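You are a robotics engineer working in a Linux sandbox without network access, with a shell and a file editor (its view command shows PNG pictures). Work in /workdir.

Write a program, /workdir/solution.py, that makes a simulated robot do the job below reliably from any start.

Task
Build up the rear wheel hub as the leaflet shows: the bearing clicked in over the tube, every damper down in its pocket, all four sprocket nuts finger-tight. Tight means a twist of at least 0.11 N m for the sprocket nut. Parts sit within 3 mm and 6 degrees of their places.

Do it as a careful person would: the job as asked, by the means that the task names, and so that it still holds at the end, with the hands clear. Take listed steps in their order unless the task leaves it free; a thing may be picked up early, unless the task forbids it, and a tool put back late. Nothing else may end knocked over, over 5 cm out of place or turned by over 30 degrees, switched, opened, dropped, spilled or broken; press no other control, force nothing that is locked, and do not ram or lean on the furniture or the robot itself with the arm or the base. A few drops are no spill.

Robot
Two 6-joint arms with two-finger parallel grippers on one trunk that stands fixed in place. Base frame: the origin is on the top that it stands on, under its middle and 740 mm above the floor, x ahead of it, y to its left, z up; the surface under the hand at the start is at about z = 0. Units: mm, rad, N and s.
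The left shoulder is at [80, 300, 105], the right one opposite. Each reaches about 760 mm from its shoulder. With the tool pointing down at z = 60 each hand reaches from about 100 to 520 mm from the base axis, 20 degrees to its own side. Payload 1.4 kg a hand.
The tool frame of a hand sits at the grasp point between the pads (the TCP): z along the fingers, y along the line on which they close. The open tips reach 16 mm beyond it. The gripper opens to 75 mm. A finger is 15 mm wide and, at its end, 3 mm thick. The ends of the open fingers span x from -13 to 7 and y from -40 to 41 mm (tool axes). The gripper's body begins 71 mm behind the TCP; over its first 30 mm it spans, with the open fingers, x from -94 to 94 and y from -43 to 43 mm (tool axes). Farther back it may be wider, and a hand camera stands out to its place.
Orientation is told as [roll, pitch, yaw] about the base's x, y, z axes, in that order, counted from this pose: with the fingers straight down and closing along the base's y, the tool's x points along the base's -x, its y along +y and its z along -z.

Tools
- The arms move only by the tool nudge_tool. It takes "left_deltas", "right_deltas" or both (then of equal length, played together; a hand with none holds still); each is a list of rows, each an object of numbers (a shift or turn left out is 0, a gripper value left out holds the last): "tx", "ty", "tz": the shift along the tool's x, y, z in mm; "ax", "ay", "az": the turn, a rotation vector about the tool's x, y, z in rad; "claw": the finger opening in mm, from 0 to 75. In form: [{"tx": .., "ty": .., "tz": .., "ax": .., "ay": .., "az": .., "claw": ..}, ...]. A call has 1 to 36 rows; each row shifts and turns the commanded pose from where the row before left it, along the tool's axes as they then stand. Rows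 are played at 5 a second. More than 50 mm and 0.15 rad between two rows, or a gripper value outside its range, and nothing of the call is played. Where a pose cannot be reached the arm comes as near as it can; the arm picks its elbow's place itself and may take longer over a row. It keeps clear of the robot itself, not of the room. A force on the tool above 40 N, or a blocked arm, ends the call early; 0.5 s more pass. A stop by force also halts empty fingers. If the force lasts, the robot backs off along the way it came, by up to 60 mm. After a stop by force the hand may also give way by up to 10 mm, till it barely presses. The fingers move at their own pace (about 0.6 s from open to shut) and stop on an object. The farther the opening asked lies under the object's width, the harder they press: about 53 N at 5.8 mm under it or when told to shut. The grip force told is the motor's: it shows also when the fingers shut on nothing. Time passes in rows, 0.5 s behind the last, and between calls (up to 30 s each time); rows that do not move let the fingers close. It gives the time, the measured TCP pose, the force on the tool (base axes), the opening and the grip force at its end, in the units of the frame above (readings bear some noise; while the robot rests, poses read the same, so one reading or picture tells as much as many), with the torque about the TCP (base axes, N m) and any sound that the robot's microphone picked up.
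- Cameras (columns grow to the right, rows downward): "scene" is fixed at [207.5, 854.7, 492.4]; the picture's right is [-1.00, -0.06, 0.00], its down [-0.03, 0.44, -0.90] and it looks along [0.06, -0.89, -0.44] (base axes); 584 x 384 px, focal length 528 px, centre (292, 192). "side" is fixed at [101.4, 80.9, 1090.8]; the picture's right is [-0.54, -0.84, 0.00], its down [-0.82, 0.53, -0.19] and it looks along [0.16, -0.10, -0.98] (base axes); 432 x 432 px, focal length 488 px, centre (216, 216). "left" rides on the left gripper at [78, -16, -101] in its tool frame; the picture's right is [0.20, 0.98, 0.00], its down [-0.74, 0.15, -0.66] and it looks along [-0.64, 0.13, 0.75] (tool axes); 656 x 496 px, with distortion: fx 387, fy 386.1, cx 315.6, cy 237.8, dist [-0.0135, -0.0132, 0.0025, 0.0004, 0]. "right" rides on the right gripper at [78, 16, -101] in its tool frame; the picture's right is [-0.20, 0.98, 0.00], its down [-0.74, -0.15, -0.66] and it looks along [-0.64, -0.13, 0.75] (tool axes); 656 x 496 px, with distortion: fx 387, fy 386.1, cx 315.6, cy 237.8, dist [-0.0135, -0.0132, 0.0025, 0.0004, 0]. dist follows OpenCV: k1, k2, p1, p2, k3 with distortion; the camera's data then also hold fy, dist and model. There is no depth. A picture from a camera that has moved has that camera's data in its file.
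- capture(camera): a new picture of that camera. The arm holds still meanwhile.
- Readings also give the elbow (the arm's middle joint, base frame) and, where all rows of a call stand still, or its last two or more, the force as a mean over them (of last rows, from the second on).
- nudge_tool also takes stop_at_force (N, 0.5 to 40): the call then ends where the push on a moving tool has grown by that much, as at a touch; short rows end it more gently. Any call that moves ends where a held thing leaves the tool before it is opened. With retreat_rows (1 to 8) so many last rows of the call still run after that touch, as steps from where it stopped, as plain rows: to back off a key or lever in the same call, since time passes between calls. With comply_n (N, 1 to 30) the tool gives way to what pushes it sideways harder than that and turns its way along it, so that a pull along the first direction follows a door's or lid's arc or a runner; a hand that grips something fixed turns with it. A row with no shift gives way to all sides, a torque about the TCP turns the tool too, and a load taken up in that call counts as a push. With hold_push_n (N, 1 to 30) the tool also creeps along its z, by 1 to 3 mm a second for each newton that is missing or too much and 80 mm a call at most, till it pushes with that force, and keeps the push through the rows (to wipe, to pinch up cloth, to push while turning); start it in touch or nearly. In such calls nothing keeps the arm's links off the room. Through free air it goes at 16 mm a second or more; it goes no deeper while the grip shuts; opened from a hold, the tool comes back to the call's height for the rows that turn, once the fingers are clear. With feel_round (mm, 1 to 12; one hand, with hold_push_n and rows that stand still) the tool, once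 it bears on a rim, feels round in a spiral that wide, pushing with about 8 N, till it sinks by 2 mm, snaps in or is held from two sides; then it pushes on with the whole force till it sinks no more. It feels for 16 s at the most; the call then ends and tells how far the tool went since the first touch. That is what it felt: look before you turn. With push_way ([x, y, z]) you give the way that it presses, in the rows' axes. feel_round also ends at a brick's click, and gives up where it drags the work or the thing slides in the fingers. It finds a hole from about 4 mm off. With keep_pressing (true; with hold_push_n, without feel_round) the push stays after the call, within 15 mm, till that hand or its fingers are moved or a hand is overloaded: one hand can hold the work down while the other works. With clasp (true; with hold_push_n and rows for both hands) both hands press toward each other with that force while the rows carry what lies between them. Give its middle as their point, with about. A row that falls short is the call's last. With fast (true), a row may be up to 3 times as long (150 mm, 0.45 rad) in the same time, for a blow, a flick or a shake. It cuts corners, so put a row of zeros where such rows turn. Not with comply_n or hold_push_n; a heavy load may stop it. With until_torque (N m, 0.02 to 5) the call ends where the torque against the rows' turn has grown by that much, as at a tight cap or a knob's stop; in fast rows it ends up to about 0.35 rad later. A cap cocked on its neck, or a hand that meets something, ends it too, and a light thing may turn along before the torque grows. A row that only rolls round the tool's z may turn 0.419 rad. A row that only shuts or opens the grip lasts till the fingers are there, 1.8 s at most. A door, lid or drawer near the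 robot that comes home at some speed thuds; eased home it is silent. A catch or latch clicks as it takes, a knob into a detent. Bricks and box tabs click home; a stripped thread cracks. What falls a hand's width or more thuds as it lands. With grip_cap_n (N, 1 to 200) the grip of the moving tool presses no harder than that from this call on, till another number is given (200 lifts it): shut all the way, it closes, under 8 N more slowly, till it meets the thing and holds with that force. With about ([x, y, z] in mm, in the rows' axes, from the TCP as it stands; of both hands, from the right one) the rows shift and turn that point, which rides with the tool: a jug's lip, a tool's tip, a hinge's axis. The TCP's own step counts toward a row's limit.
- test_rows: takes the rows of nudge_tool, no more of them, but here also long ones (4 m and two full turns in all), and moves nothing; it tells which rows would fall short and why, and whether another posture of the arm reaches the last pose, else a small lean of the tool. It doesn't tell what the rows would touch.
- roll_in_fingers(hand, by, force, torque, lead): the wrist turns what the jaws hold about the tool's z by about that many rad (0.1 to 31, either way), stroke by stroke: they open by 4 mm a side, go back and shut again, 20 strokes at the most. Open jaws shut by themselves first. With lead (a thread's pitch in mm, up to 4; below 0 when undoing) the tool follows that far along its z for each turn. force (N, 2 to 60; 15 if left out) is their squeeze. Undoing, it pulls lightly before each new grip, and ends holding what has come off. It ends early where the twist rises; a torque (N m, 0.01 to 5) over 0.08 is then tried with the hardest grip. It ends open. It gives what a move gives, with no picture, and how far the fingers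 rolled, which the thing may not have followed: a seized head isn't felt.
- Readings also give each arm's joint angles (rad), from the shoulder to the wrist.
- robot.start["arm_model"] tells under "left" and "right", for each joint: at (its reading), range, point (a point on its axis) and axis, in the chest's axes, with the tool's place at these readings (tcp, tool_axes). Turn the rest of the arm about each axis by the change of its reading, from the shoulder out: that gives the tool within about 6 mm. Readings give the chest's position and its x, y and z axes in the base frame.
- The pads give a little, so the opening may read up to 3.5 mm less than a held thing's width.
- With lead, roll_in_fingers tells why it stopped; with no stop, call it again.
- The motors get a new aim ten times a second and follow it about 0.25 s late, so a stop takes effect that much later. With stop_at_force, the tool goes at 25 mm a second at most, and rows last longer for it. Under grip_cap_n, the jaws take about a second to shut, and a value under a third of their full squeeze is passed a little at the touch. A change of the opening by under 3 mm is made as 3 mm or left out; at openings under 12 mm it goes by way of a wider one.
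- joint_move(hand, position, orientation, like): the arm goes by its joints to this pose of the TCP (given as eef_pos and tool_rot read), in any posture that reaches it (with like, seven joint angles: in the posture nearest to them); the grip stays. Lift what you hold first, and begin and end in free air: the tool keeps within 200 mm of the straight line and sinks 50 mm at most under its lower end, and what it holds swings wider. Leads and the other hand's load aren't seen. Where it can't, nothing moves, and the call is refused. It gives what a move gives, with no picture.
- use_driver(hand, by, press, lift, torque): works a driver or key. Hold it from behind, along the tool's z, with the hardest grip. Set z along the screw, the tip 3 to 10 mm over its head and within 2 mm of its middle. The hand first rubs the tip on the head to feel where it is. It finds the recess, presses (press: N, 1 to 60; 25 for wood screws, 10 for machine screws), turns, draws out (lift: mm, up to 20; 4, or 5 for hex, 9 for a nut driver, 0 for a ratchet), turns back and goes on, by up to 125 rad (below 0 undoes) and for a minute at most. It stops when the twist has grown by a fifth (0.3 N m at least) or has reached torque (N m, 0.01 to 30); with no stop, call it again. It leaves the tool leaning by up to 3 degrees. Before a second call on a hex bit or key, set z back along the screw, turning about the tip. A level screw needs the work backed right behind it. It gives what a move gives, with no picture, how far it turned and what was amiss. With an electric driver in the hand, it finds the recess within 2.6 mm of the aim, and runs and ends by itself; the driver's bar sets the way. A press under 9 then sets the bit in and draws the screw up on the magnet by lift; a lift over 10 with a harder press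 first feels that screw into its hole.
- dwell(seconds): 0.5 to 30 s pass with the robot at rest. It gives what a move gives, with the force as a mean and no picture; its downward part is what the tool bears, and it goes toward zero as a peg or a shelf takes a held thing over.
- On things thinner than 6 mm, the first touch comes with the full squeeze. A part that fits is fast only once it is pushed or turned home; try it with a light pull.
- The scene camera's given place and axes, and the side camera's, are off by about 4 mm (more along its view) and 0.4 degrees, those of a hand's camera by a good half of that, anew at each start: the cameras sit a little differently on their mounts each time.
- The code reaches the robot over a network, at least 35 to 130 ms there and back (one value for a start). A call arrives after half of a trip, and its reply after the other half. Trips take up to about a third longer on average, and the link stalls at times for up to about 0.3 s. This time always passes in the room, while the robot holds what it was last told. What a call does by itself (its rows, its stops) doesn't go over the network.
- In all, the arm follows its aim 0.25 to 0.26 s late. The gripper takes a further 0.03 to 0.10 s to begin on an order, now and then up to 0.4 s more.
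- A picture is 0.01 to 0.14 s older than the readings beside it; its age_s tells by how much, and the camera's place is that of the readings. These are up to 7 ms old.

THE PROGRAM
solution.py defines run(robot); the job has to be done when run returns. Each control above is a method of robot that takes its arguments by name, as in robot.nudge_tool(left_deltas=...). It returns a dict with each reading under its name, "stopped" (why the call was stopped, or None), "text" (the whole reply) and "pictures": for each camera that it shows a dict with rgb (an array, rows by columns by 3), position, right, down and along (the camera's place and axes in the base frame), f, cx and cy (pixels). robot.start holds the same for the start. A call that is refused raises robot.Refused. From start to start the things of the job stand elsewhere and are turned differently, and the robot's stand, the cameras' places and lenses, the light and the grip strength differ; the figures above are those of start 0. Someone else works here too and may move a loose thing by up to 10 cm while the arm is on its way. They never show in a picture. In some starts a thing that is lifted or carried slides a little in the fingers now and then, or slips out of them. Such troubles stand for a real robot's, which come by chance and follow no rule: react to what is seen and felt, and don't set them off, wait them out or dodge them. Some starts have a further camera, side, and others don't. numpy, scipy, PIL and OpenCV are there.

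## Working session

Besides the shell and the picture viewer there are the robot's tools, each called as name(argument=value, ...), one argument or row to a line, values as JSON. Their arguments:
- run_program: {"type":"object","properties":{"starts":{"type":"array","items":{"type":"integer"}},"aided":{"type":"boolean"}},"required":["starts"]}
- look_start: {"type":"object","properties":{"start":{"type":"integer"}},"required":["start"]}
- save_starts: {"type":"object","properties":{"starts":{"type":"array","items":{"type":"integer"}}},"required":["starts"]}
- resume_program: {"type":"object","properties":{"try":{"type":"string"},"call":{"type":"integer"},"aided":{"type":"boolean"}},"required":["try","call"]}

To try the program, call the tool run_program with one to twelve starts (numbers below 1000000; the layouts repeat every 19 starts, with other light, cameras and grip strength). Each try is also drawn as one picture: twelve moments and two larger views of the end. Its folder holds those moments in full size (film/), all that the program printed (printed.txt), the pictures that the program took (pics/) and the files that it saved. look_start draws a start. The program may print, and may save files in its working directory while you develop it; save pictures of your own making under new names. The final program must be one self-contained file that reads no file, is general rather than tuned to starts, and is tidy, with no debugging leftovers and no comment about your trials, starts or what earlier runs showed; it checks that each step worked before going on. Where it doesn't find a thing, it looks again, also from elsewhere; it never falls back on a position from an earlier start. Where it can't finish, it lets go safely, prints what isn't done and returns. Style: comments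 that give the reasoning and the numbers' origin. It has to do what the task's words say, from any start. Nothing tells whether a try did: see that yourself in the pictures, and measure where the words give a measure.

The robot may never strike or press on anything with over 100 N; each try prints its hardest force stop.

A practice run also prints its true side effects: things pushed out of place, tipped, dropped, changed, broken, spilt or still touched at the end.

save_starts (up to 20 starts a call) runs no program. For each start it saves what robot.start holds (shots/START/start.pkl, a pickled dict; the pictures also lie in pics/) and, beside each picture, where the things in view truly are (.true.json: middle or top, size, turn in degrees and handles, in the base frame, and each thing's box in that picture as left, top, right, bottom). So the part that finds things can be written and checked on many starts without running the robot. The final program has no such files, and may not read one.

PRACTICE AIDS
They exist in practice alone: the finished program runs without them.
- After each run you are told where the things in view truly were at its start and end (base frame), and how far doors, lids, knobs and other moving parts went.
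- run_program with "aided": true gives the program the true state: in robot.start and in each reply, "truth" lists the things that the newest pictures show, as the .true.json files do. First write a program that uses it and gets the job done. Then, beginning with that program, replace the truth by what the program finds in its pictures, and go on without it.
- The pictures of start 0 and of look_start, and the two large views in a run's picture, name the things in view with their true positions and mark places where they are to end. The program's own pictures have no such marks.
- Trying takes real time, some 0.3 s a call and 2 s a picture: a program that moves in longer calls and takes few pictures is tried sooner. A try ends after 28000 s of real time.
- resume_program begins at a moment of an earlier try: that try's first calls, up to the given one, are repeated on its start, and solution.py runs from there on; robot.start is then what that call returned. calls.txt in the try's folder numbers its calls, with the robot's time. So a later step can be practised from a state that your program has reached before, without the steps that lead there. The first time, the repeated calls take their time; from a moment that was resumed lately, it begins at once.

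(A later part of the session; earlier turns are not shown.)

```bash
cd /workdir; grep "TROUBLE\|PLAN\|checkpoint\|seek" runs/036_start56/log.txt | sed 's/  */ /g' | cut -c1-170 | awk '{k=$3; if(k=="seek"){c++; if(c>3)next} else c=0; print}' | head -60
```

```text
[32 472s] checkpoint survey
[32 472s] PLAN tube [189. 86. 22.] 0 left lean -8 cost 1.9 True [ 0. 0. 78.]
[74 597s] checkpoint left12
[74 598s] PLAN bearing [153. -29. 7.] 0 left lean -8 cost 2.72 True [ 0. 0. 72.]
[104 654s] checkpoint left11
[104 656s] PLAN damper [ 383. -157. 23.] 0 right lean 0 cost 2.78 True [ -0. -38. 80.]
[136 722s] checkpoint left10
[136 723s] PLAN damper [ 484. -207. 23.] 0 right lean -16 cost 3.4 True [38. 0. 80.]
[169 787s] checkpoint left9
[169 788s] PLAN damper [ 278. -323. 19.] 29 right lean -8 cost 4.0 True [-38. 0. 80.]
[180 814s] TROUBLE the fingers didn't close on the damper as they should
[181 820s] TROUBLE the right hand can't get there
[182 823s] PLAN damper [ 273. -325. 23.] 24 right lean -16 cost 4.17 True [-38. 0. 80.]
[185 826s] TROUBLE the damper isn't where it was
[189 843s] seek ['damper'] right [ 172. -351. 227.] []
[192 870s] seek ['damper'] right [ 291. -363. 232.] []
[195 890s] seek ['damper'] right [ 305. -172. 215.] []
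[201 929s] PLAN damper [ 278. -323. 19.] 29 right lean -16 cost 5.16 True [-38. 0. 80.]
[204 947s] TROUBLE the damper isn't where it was
[208 959s] seek ['damper'] right [ 330. -297. 257.] []
[211 988s] seek ['damper'] right [ 133. -307. 208.] []
[214 1008s] seek ['damper'] right [ 319. -321. 232.] []
[265 1312s] PLAN damper [ 283. -326. 20.] 53 right lean -16 cost 6.36 True [-38. 0. 80.]
[300 1390s] checkpoint left8
[300 1391s] TROUBLE the damper can't be reached as it seems to lie
[306 1413s] seek ['damper'] right [480. -55. 238.] [('damper', array([504., 4., 17.]), 37)]
[306 1414s] TROUBLE the damper can't be reached as it seems to lie
[310 1429s] seek ['damper'] right [357. -81. 200.] []
[313 1536s] seek ['damper'] right [492. -11. 260.] [('damper', array([504., 3., 19.]), 36)]
[313 1538s] PLAN damper [504. 3. 19.] 36 left lean -60 cost 10.53 False [150. -60. 13.]
[318 1569s] TROUBLE the damper lies otherwise than it seemed
[319 1573s] PLAN damper [503. 2. 17.] 28 left lean -45 cost 6.3 False [150. 0. 10.]
[322 1577s] TROUBLE the damper lies otherwise than it seemed
[323 1583s] PLAN damper [504. 0. 16.] 21 right lean -45 cost 6.78 False [150. 60. 10.]
[328 1592s] TROUBLE the damper lies otherwise than it seemed
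[329 1596s] TROUBLE the damper can't be reached as it seems to lie
[333 1622s] seek ['damper'] right [327. -35. 224.] [('damper', array([503., 4., 20.]), 36)]
[333 1624s] PLAN damper [503. 4. 20.] 36 right lean -60 cost 10.63 False [150. 60. 16.]
[351 1671s] PLAN damper [150. 60. 10.] 0 left lean -8 cost 2.29 True [ 0. 38. 80.]
[383 1733s] checkpoint left7
[383 1734s] PLAN carrier [292. 217. 33.] 0 left lean -8 cost 1.96 True [ 0. 0. 89.]
[407 1785s] checkpoint left6
[407 1786s] PLAN sprocket [405. 328. 29.] 0 left lean -8 cost 2.85 True [ 0. 0. 44.]
[433 1837s] checkpoint left5
[433 1837s] PLAN nut [ 240. -149. 19.] 0 left lean -12 cost 5.38 True [-32. -32. 48.]
[501 2311s] checkpoint left4
[501 2311s] PLAN nut [ 451. -337. 7.] 0 right lean -12 cost 6.62 True [ 32. -32. 48.]
[532 2417s] TROUBLE the nut has come off its stud
[535 2457s] seek ['nut'] right [118. -39. 207.] [('nut', array([224., 68., 19.]), 100)]
[535 2458s] PLAN nut [470. -98. 19.] 0 right lean -16 cost 6.9 True [ 32. -32. 48.]
[551 2547s] TROUBLE the wheel isn't where it was
[558 2566s] seek ['wheel'] left [179. 124. 225.] [('wheel', array([279., 22., 90.]), 0)]
[649 3076s] TROUBLE the nut doesn't take the thread
[732 3543s] TROUBLE the nut doesn't take the thread
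[740 3565s] PLAN nut [ 170. -160. 6.] 0 right lean -4 cost 3.66 True [ 32. -32. 48.]
[839 4089s] TROUBLE the nut doesn't take the thread
[845 4101s] TROUBLE the right hand can't get there
[848 4124s] TROUBLE stopped in row 9 (right hand): the force on the tool passed its limit at 55 N (the readings are from after the stop); the commanded pose is now the me
[852 4153s] TROUBLE stopped in row 5 (right hand): the force on the tool passed its limit at 56 N (the readings are from after the stop); the commanded pose is now the me
```

View /workdir/runs/036_start56/film.png

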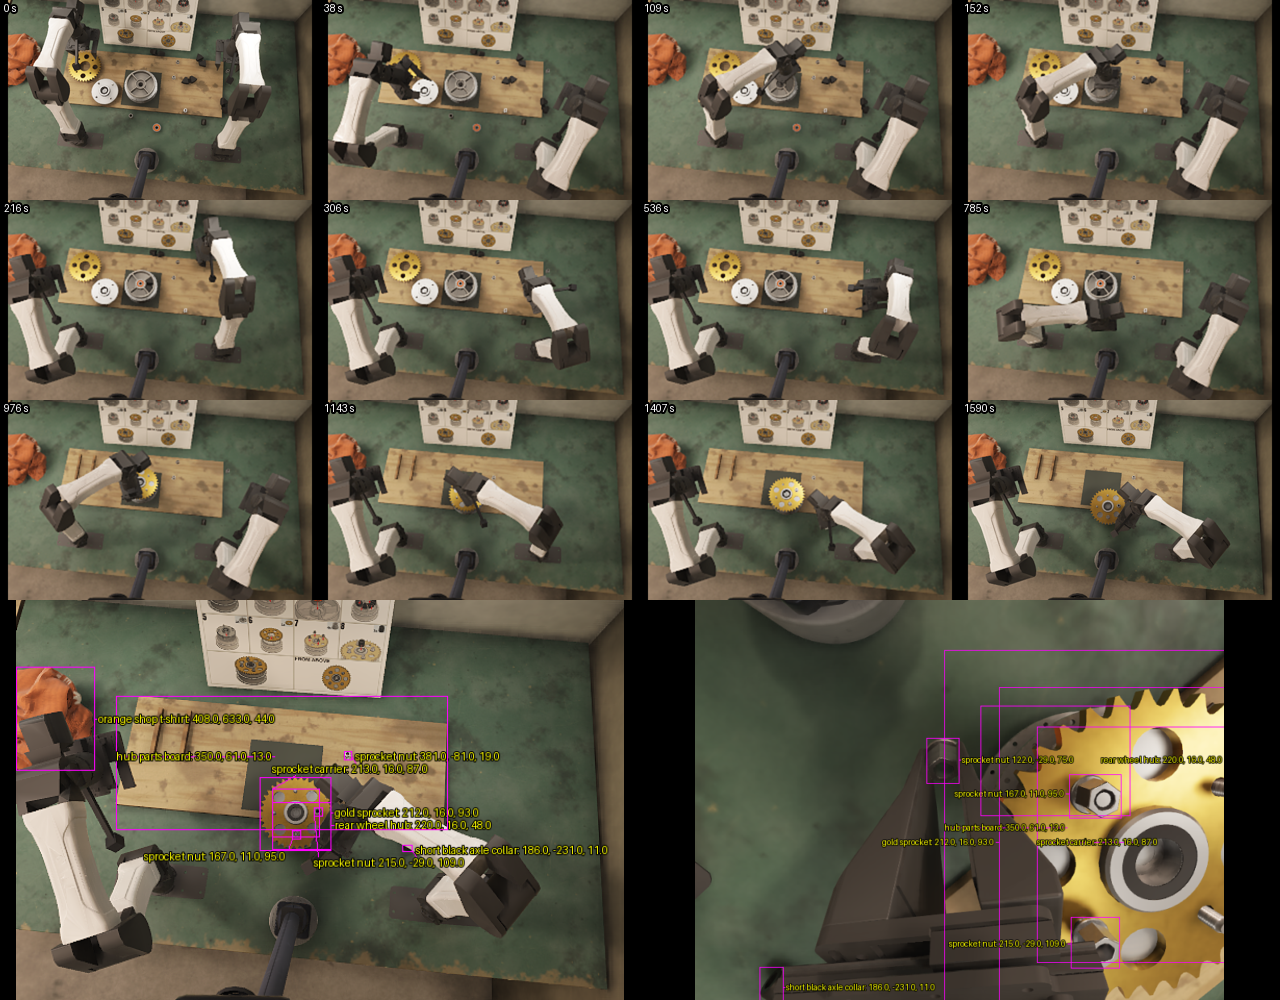

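```bash
cd /workdir; ls; wc -l src/*.py
```

```text
ba1.py
ba2.py
ba3.py
base0.py
base1.py
build.py
cl.py
collect.py
dev
ef.py
em.py
em2.py
exp_cal.py
fg.py
fg2.py
fg3.py
last.sh
lg.sh
lib.py
lint.py
mont.py
ov.py
pics
runs
sh1.py
sh2.py
shots
solution.py
src
src_035
src_036
src_old
start0
sv.py
t1.py
t10.py
t11.py
t12.py
t13.py
t14.py
t15.py
t16.py
t17.py
t18.py
t19.py
t2.py
t20.py
t21.py
t22.py
t3.py
t4.py
t5.py
t6.py
t7.py
t8.py
t9.py
tr.py
v
   143 src/10_frames.py
   292 src/20_vision.py
   190 src/30_things.py
   251 src/40_arm.py
   174 src/50_landmarks.py
   214 src/55_parts.py
    86 src/60_room.py
   267 src/65_plans.py
   278 src/70_hands.py
   458 src/80_job.py
  2353 total
```

```bash
cd /workdir; cat src/10_frames.py src/20_vision.py
```

```text
import copy
from collections import Counter

import cv2
import numpy as np
from scipy.spatial import ConvexHull
from scipy.spatial.transform import Rotation

X, Y, Z = np.eye(3)
DEG = np.pi / 180


# ---------------------------------------------------------------- poses
# A pose is a 4 x 4 matrix in mm. All of these also take stacks of them.

def shift(x=0.0, y=0.0, z=0.0):
    x, y, z = np.broadcast_arrays(x, y, z)
    pose = np.zeros(x.shape + (4, 4)) + np.eye(4)
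    pose[..., :3, 3] = np.stack([x, y, z], -1)
    return pose


def turn(axis, angle=1.0):
    """The turn by the rotation vector axis * angle."""
    vector = np.asarray(axis, float) * np.asarray(angle, float)[..., None]
    pose = np.zeros(vector.shape[:-1] + (4, 4)) + np.eye(4)
    pose[..., :3, :3] = Rotation.from_rotvec(vector.reshape(-1, 3)).as_matrix().reshape(vector.shape + (3,))
    return pose


def inverse(pose):
    back = np.zeros_like(pose) + np.eye(4)
    back[..., :3, :3] = np.swapaxes(pose[..., :3, :3], -1, -2)
    back[..., :3, 3] = -np.einsum("...ij,...i->...j", pose[..., :3, :3], pose[..., :3, 3])
    return back


def apply(pose, points):
    points = np.asarray(points, float)
    if pose.ndim == 2:
        return points @ pose[:3, :3].T + pose[:3, 3]
    return points @ np.swapaxes(pose[..., :3, :3], -1, -2) + pose[..., None, :3, 3]


def place(pose):
    return pose[..., :3, 3]


def rotvec(pose):
    matrices = pose[..., :3, :3]
    return Rotation.from_matrix(matrices.reshape(-1, 3, 3)).as_rotvec().reshape(matrices.shape[:-1])


def rigid(pose):
    """The pose rid of rounding errors, which would grow threefold with each use of inverse in a loop."""
    return shift(*place(pose)) @ turn(rotvec(pose))


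def moved(pose, step):
    """The pose turned about its own origin by step[:3] and shifted by step[3:], both in world axes."""
    result = turn(step[:3]) @ pose
    result[:3, 3] = place(pose) + step[3:]
    return result


def about(point, turning):
    """A turn about the origin, made about a point instead."""
    return shift(*point) @ turning @ shift(*-point)


def difference(pose, other):
    """The step that moves other to pose."""
    return np.concatenate([rotvec(pose @ inverse(other)), place(pose) - place(other)], -1)


def unit(vectors):
    return vectors / (np.linalg.norm(vectors, axis=-1, keepdims=True) + 1e-12)


def tilt_of(pose):
    return np.arccos(np.clip(pose[..., 2, 2], -1, 1))


def yaw_of(pose):
    return np.arctan2(pose[..., 1, 0] - pose[..., 0, 1], pose[..., 0, 0] + pose[..., 1, 1])


def wrap(angle, period=2 * np.pi):
    return (angle + period / 2) % period - period / 2


# ---------------------------------------------------------------- kinematics
# Lengths and limits are those of robot.start["arm_model"]. Six angles serve both arms:
# base yaw, shoulder, elbow, wrist pitch, wrist sway (0 = straight) and roll.

UPPER_ARM, FOREARM, FOREARM_BEND, WRIST_LINK = 264.0, 252.24, 0.2402, 74.1
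SHOULDER_OUT, WRIST_TO_TCP = 20.0, np.array([44.0, 0.0, 166.2])
LOWER = np.array([-2.58, -1.535, 0.42, -1.535, -1.535, -2.059])  # the elbow is kept from stretching out
UPPER = np.array([2.58, 2.059, 3.054, 1.535, 1.535, 2.059])
TOOL_DOWN = np.diag([-1.0, 1.0, -1.0, 1.0])


def arm_base(side):
    return np.array([60.0, 300.0 * side, 105.0])


def arm_points(side, q):
    """The shoulder, the elbow, the wrist's pitch joint and the wrist's middle."""
    upper, fore, wrist = q[..., 1], q[..., 1] + q[..., 2] - FOREARM_BEND, q[..., 1:4].sum(-1)
    angles = np.stack([0 * upper + np.pi / 2, upper, fore, wrist], -1)
    lengths = np.array([SHOULDER_OUT, UPPER_ARM, FOREARM, WRIST_LINK])
    out, up = np.cumsum(lengths * np.sin(angles), -1), np.cumsum(lengths * np.cos(angles), -1)
    return arm_base(side) + np.stack([out * np.cos(q[..., :1]), out * np.sin(q[..., :1]), up], -1)


def forward(side, q):
    pose = turn(Z, q[..., 0]) @ turn(Y, q[..., 1:4].sum(-1) - np.pi) @ turn(X, q[..., 4]) @ turn(Z, q[..., 5])
    pose = pose @ TOOL_DOWN
    pose[..., :3, 3] = arm_points(side, q)[..., 3, :] + pose[..., :3, :3] @ WRIST_TO_TCP
    return pose


def backward(side, pose):
    """The joint angles for a tool pose. Out of reach the elbow comes out stretched, which LOWER rules out."""
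    wrist = place(pose) - pose[..., :3, :3] @ WRIST_TO_TCP - arm_base(side)
    yaw = np.arctan2(wrist[..., 1], wrist[..., 0])
    rest = turn(Z, -yaw) @ pose @ TOOL_DOWN
    sway = -np.arcsin(np.clip(rest[..., 1, 2], -1, 1))
    pitch = np.arctan2(rest[..., 0, 2], rest[..., 2, 2]) + np.pi
    roll = np.arctan2(rest[..., 1, 0], rest[..., 1, 1])
    out = np.hypot(wrist[..., 0], wrist[..., 1]) - SHOULDER_OUT - WRIST_LINK * np.sin(pitch)
    up = wrist[..., 2] - WRIST_LINK * np.cos(pitch)
    bend = np.arccos(np.clip((out ** 2 + up ** 2 - UPPER_ARM ** 2 - FOREARM ** 2) / (2 * UPPER_ARM * FOREARM), -1, 1))
    shoulder = np.arctan2(out, up) - np.arctan2(FOREARM * np.sin(bend), UPPER_ARM + FOREARM * np.cos(bend))
    elbow = bend + FOREARM_BEND
    return np.stack([yaw, shoulder, elbow, pitch - shoulder - elbow, sway, roll], -1)


def joint_room(q):
    """How far the nearest joint is from its limit, in rad; below zero the pose can't be reached."""
    return np.minimum(q - LOWER, UPPER - q).min(-1)


# ---------------------------------------------------------------- solids and edges

class Solid:
    """A convex solid, held as the planes of its corners' hull."""

    def __init__(self, corners):
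        self.corners = np.asarray(corners, float)
        planes = np.unique(ConvexHull(self.corners).equations.round(4), axis=0)
        self.normals, self.offsets = planes[:, :3], planes[:, 3]
        self.middle = (self.corners.min(0) + self.corners.max(0)) / 2
        self.radius = np.linalg.norm(self.corners - self.middle, axis=1).max()

    def distance(self, points):
        """Signed, and too small rather than too large near the solid's edges."""
        return (points @ self.normals.T + self.offsets).max(-1)

    def crossed(self, eye, points, grown=0.0, beyond=False):
        """Whether the sight line to each point (or on beyond it) passes through the solid."""
        start = self.normals @ eye + self.offsets - grown
        rate = (points - eye) @ self.normals.T
        along = -start / np.where(np.abs(rate) < 1e-9, 1e-9, rate)
        enters = np.where(rate < 0, along, 0).max(-1)
        leaves = np.where(rate >= 0, along, np.inf).min(-1)
        return enters < (leaves if beyond else np.minimum(leaves, 1))


class Ring:
    """A round wall about the z axis. It serves as a Solid does, for eyes that look down on it."""

    def __init__(self, inner, outer, bottom, top):
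        self.inner, self.outer, self.bottom, self.top = inner, outer, bottom, top
        self.corners = np.vstack([ring_points(outer, z, 24) for z in (bottom, top)])
        self.middle, self.radius = np.array([0, 0, (bottom + top) / 2]), np.hypot(outer, (top - bottom) / 2)

    def distance(self, points):
        radius, z = np.linalg.norm(points[..., :2], axis=-1), points[..., 2]
        return np.maximum(np.maximum(self.inner - radius, radius - self.outer), np.maximum(self.bottom - z, z - self.top))

    def crossed(self, eye, points, grown=0.0, beyond=False):
        flat, down = (points - eye)[..., :2], np.minimum(points[..., 2] - eye[2], -1e-6)
        first, last = np.maximum((self.top + grown - eye[2]) / down, 0), (self.bottom - eye[2]) / down
        last = last if beyond else np.minimum(last, 1)
        nearest = np.clip(-(flat @ eye[:2]) / ((flat ** 2).sum(-1) + 1e-9), first, last)
        radii = np.linalg.norm(eye[:2] + np.stack([first, last, nearest])[..., None] * flat, axis=-1)
        return (first < last) & (radii.max(0) > self.inner - grown) & (radii.min(0) < self.outer + grown)


class Plate:
    """A round plate with round holes (x, y, radius), for telling what it hides."""

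    def __init__(self, radius, thickness, holes):
        self.radius, self.thickness, self.holes = radius, thickness, np.array(holes)

    def crossed(self, eye, points, grown=0.0, beyond=False):
        rays = points - eye
        along = np.stack([(z - eye[2]) / np.minimum(rays[..., 2], -1e-6) for z in (0, self.thickness)])
        at = eye[:2] + along[..., None] * rays[..., :2]
        through = (np.linalg.norm(at[..., None, :] - self.holes[:, :2], axis=-1) < self.holes[:, 2] - grown).all(0).any(-1)
        return (np.linalg.norm(at, axis=-1) < self.radius + grown).any(0) & ~through & (beyond | (along[0] < 1.01))


def covers(solids, eye, points, grown=0.0, beyond=False):
    hit = np.zeros(points.shape[:-1], bool)
    for solid in solids:
        hit |= solid.crossed(eye, points, grown, beyond)
    return hit


def ring_points(radius, z, count, phase=0.0):
    angles = phase + np.arange(count) * 2 * np.pi / count
    return np.stack([radius * np.cos(angles), radius * np.sin(angles), np.full(count, float(z))], 1)


def drum(radius, bottom, top, sides=20, centre=(0, 0)):
    return Solid(np.vstack([ring_points(radius, bottom, sides), ring_points(radius, top, sides)]) + [*centre[:2], 0])


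def block(low, high):
    return Solid([[x, y, z] for x in (low[0], high[0]) for y in (low[1], high[1]) for z in (low[2], high[2])])


# An edge is an array of samples: point (3), tangent (3), and the way to its brighter side (3, or zeros).

def circle(radius, z, count, brighter=0, centre=(0, 0)):
    """brighter: +1 if the outside is brighter, -1 if the inside is."""
    out = ring_points(1.0, 0, count, np.pi / count)
    return np.hstack([radius * out + [*centre[:2], z], np.cross(Z, out), brighter * out])


def line(start, end, count, brighter=(0, 0, 0)):
    start, end = np.asarray(start, float), np.asarray(end, float)
    points = start + (end - start) * ((np.arange(count) + 0.5) / count)[:, None]
    return np.hstack([points, np.tile([*unit(end - start), *brighter], (count, 1))])


def outline(corners, spacing, closed=True):
    ends = list(corners[1:]) + ([corners[0]] if closed else [])
    return np.vstack([line(a, b, max(1, round(np.linalg.norm(np.subtract(b, a)) / spacing)))
                      for a, b in zip(corners, ends)])


def carried(pose, edges):
    return np.hstack([apply(pose, edges[:, :3]), edges[:, 3:6] @ pose[:3, :3].T, edges[:, 6:] @ pose[:3, :3].T])


def fourfold(edges, phase=0.0):
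    return np.vstack([carried(turn(Z, phase + k * np.pi / 2), edges) for k in range(4)])


class Shape:
    """What a thing looks like, in its own frame: its edges, and the solids that hide some of them.

    flank: radius, bottom and top of a round side, whose outline depends on the eye.
    dark:  the thing is black, so that only its outline shows, and that as a step up in brightness.
    inner: edges of a dark thing that show none the less.
    """

    def __init__(self, edges, solids=(), flank=None, dark=False, inner=()):
        self.edges, self.solids, self.flank, self.dark = np.vstack(edges), list(solids), flank, dark
        self.inner = np.vstack(inner) if len(inner) else np.zeros((0, 9))
        self.round = np.abs((self.edges[:, :2] * self.edges[:, 3:5]).sum(1)).max() < 1e-6

    def seen_from(self, eye):
        edges = self.edges
        if self.flank and np.hypot(*eye[:2]) > 1.5 * self.flank[0]:
            radius, bottom, top = self.flank
            bearing, half = np.arctan2(eye[1], eye[0]), np.arccos(radius / np.hypot(*eye[:2]))
            feet = [radius * np.array([np.cos(a), np.sin(a)]) for a in (bearing - half, bearing + half)]
            count = int((top - bottom) / 2 * np.hypot(*eye[:2]) / np.linalg.norm(eye)) + 1
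            edges = np.vstack([edges] + [line([*foot, bottom], [*foot, top], count) for foot in feet])
        if self.dark:
            across = unit(np.cross(edges[:, 3:6], edges[:, :3] - eye))
            left, right = (covers(self.solids, eye, edges[:, :3] + way * across, beyond=True) for way in (0.35, -0.35))
            edges = np.hstack([edges[:, :6], across * np.where(left, -1, 1)[:, None]])[left != right]
            return np.vstack([edges, self.inner[~covers(self.solids, eye, self.inner[:, :3], -0.15)]])
        return edges[~covers(self.solids, eye, edges[:, :3], -0.15)]


# ---------------------------------------------------------------- pictures

def camera_pose(picture):
    pose = shift(*picture["position"])
    pose[:3, :3] = Rotation.from_matrix(np.array([picture[k] for k in ("right", "down", "along")]).T).as_matrix()
    return pose


class View:
    """A picture, the pose of its camera, and what is known to stand in the way: (solids, pose) pairs."""

    def __init__(self, picture, pose, screens=()):
        self.rgb, self.pose, self.screens = picture["rgb"], pose, list(screens)
        self.focal = np.array([picture["f"], picture.get("fy", picture["f"])])
        self.centre = np.array([picture["cx"], picture["cy"]])
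        self.distortion = np.array(picture.get("dist", np.zeros(5)), float)
        # The square root evens out the contrast of edges in light and in shade.
        self.tone = cv2.GaussianBlur(np.sqrt(self.rgb.astype(np.float32) / 255 + 0.01), (0, 0), 0.8)
        self.slopes = [cv2.Sobel(self.tone, -1, *order) / 8 for order in ((1, 0), (0, 1))]
        self.faint = max(0.006, 2.5 * float(np.median(np.linalg.norm(self.slopes[0][::4, ::4], axis=2))))

    def pixels(self, points):
        local = apply(inverse(self.pose), points)
        x, y = np.moveaxis(np.clip(local[..., :2] / np.maximum(local[..., 2:], 1), -1.6, 1.6), -1, 0)
        k1, k2, p1, p2, k3 = self.distortion
        r2 = x * x + y * y
        radial = 1 + r2 * (k1 + r2 * (k2 + r2 * k3))
        bent = [x * radial + 2 * p1 * x * y + p2 * (r2 + 2 * x * x), y * radial + p1 * (r2 + 2 * y * y) + 2 * p2 * x * y]
        return np.stack(bent, -1) * self.focal + self.centre

    def rays(self, pixels):
        matrix = np.array([[self.focal[0], 0, self.centre[0]], [0, self.focal[1], self.centre[1]], [0, 0, 1]])
        flat = cv2.undistortPoints(np.asarray(pixels, float).reshape(-1, 1, 2), matrix, self.distortion)[:, 0]
        return np.c_[flat, np.ones(len(flat))] @ self.pose[:3, :3].T

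    def on_level(self, pixels, z):
        rays = self.rays(pixels)
        return place(self.pose) + rays * ((z - self.pose[2, 3]) / np.minimum(rays[:, 2], -1e-3))[:, None]

    def framed(self, pixels):
        # The gripper's body fills the picture's lowest fifth.
        height, width = self.rgb.shape[:2]
        return (pixels > 3).all(-1) & (pixels[..., 0] < width - 4) & (pixels[..., 1] < 0.77 * height)

    def shows(self, points, grown=0.8, beyond=False):
        eye = place(self.pose)
        clear = self.framed(self.pixels(points)) & ((points - eye) @ self.pose[:3, 2] > 30)
        for solids, pose in self.screens:
            back = inverse(pose)
            clear &= ~covers(solids, apply(back, eye), apply(back, points), grown, beyond)
        return clear

    def sample(self, image, pixels):
        rows = pixels.reshape(-1, pixels.shape[-2], 2).astype(np.float32)
        return cv2.remap(image, rows, None, cv2.INTER_LINEAR).reshape(*pixels.shape[:-1], -1)

    def edges_of(self, shape, pose):
        """The shape's edge samples that this view should show, in the shape's frame."""
        edges = shape.seen_from(apply(inverse(pose), place(self.pose)))
        return edges[self.shows(apply(pose, edges[:, :3]))]

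    def trace(self, edges):
        """Pixels, normals and polarity (1: brighter along the normal, 0: not known) of edge samples."""
        pixels = self.pixels(edges[:, :3])
        normals = unit(self.pixels(edges[:, :3] + 0.1 * edges[:, 3:6]) - pixels)[:, ::-1] * [-1, 1]
        side = ((self.pixels(edges[:, :3] + 0.1 * edges[:, 6:]) - pixels) * normals).sum(1)
        return pixels, normals * np.where(side < 0, -1, 1)[:, None], np.abs(side) > 1e-6

    def contrast(self, pixels, normals, polar):
        """The slope of the picture across each edge sample at several pixels: (samples, pixels)."""
        slope = sum(self.sample(self.slopes[k], pixels) * normals[:, None, k:k + 1] for k in (0, 1))
        return np.linalg.norm(slope, axis=2) * (~polar[:, None] | (slope.sum(2) > 0))

    def match(self, edges, reach):
        """Seeks each sample's edge along its normal: (found pixels, normals, whether found)."""
        pixels, normals, polar = self.trace(edges)
        steps = np.arange(-reach - 1, reach + 1.01, 0.5)
        slope = self.contrast(pixels[:, None] + normals[:, None] * steps[:, None], normals, polar)
        peaks = (slope[:, 1:-1] >= slope[:, :-2]) & (slope[:, 1:-1] > slope[:, 2:])
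        merit = np.sqrt(slope[:, 1:-1]) * peaks * np.exp(-(steps[1:-1] / reach) ** 2)
        best, rows = merit.argmax(1) + 1, np.arange(len(edges))
        before, top, after = (slope[rows, best + k] for k in (-1, 0, 1))
        offset = steps[best] + 0.25 * (before - after) / np.minimum(before - 2 * top + after, -1e-9)
        return pixels + normals * offset[:, None], normals, (merit.max(1) > 0) & (top > self.faint)

    def slide(self, edges, reach, stride=1.0):
        """Slides the edges' picture over the view: (best mean contrast from 0 to 1, its shift in pixels)."""
        pixels, normals, polar = self.trace(edges)
        steps = np.arange(-reach, reach + 0.01, stride)
        shifts = np.stack(np.meshgrid(steps, steps), -1).reshape(-1, 2)
        slope = self.contrast(pixels[:, None] + shifts, normals, polar)
        merit = (slope / (slope + 3 * self.faint)).mean(0)
        return merit.max(), shifts[merit.argmax()]


class Fit:
    """A shape's pose refined until its edges lie on those of one or more views.

    spread: how far the pose may lie from expected, as a 6 x 6 covariance or as six deviations
    (turns about, then shifts along the world's axes). reaches: the search width of each round, in pixels.
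    Afterwards share is the part of the expected edge samples that were found within a pixel.
    """

    def __init__(self, shape, pose, views, spread, reaches=(5, 3, 2, 2), expected=None):
        spread = np.asarray(spread, float)
        prior = np.linalg.inv(spread) if spread.ndim == 2 else np.diag(spread ** -2.0)
        expected = pose if expected is None else expected
        self.shape, self.pose, self.share, self.count, self.information = shape, pose, 0.0, 0, np.zeros((6, 6))
        for reach in reaches:
            matches, wanted = [], 0
            for view in views:
                edges = view.edges_of(shape, self.pose)
                wanted += len(edges)
                if len(edges):
                    pixels, normals, found = view.match(carried(self.pose, edges), reach)
                    matches.append((view, edges[found, :3], pixels[found], normals[found]))
            if sum(len(match[1]) for match in matches) < 6:
                self.share, self.count = 0.0, 0
                return
            for _ in range(3):
                errors, rates = map(np.concatenate, zip(*(self.linearised(*match) for match in matches)))
                # Cauchy weights. Neighbouring samples err alike, so each counts as good to 1 px only.
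                weights = 1 / (1 + (errors / max(0.5, reach / 4)) ** 2)
                self.information = rates.T @ (rates * weights[:, None])
                pull = rates.T @ (weights * errors) + prior @ difference(self.pose, expected)
                self.pose = moved(self.pose, -np.linalg.solve(self.information + prior, pull))
            if shape.round:
                self.pose = self.pose @ turn(Z, -yaw_of(inverse(expected) @ self.pose))
            self.count = float(np.exp(-errors ** 2).sum())
            self.share = self.count / wanted

    def linearised(self, view, points, pixels, normals):
        points = apply(self.pose, points)
        local = apply(inverse(view.pose), points)
        gain = normals * view.focal / local[:, 2:]
        rate = np.c_[gain, -(gain * local[:, :2]).sum(1) / local[:, 2]] @ view.pose[:3, :3].T
        return ((view.pixels(points) - pixels) * normals).sum(1), np.c_[np.cross(points - place(self.pose), rate), rate]


def slid(shape, pose, view, reach, stride=1.0, level=True):
    """The pose shifted to where the shape's edges suit the view best: (merit, pose).

    It is shifted along its own level, or else square to the line of sight.
    """
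    edges = carried(pose, view.edges_of(shape, pose))
    if len(edges) < 8:
        return 0.0, pose
    merit, by = view.slide(edges, reach, stride)
    middle, eye = edges[:, :3].mean(0), place(view.pose)
    pixel = view.pixels(middle) + by
    there = view.on_level(pixel, middle[2])[0] if level else eye + unit(view.rays(pixel)[0]) * np.linalg.norm(middle - eye)
    return merit, shift(*(there - middle)) @ pose
```

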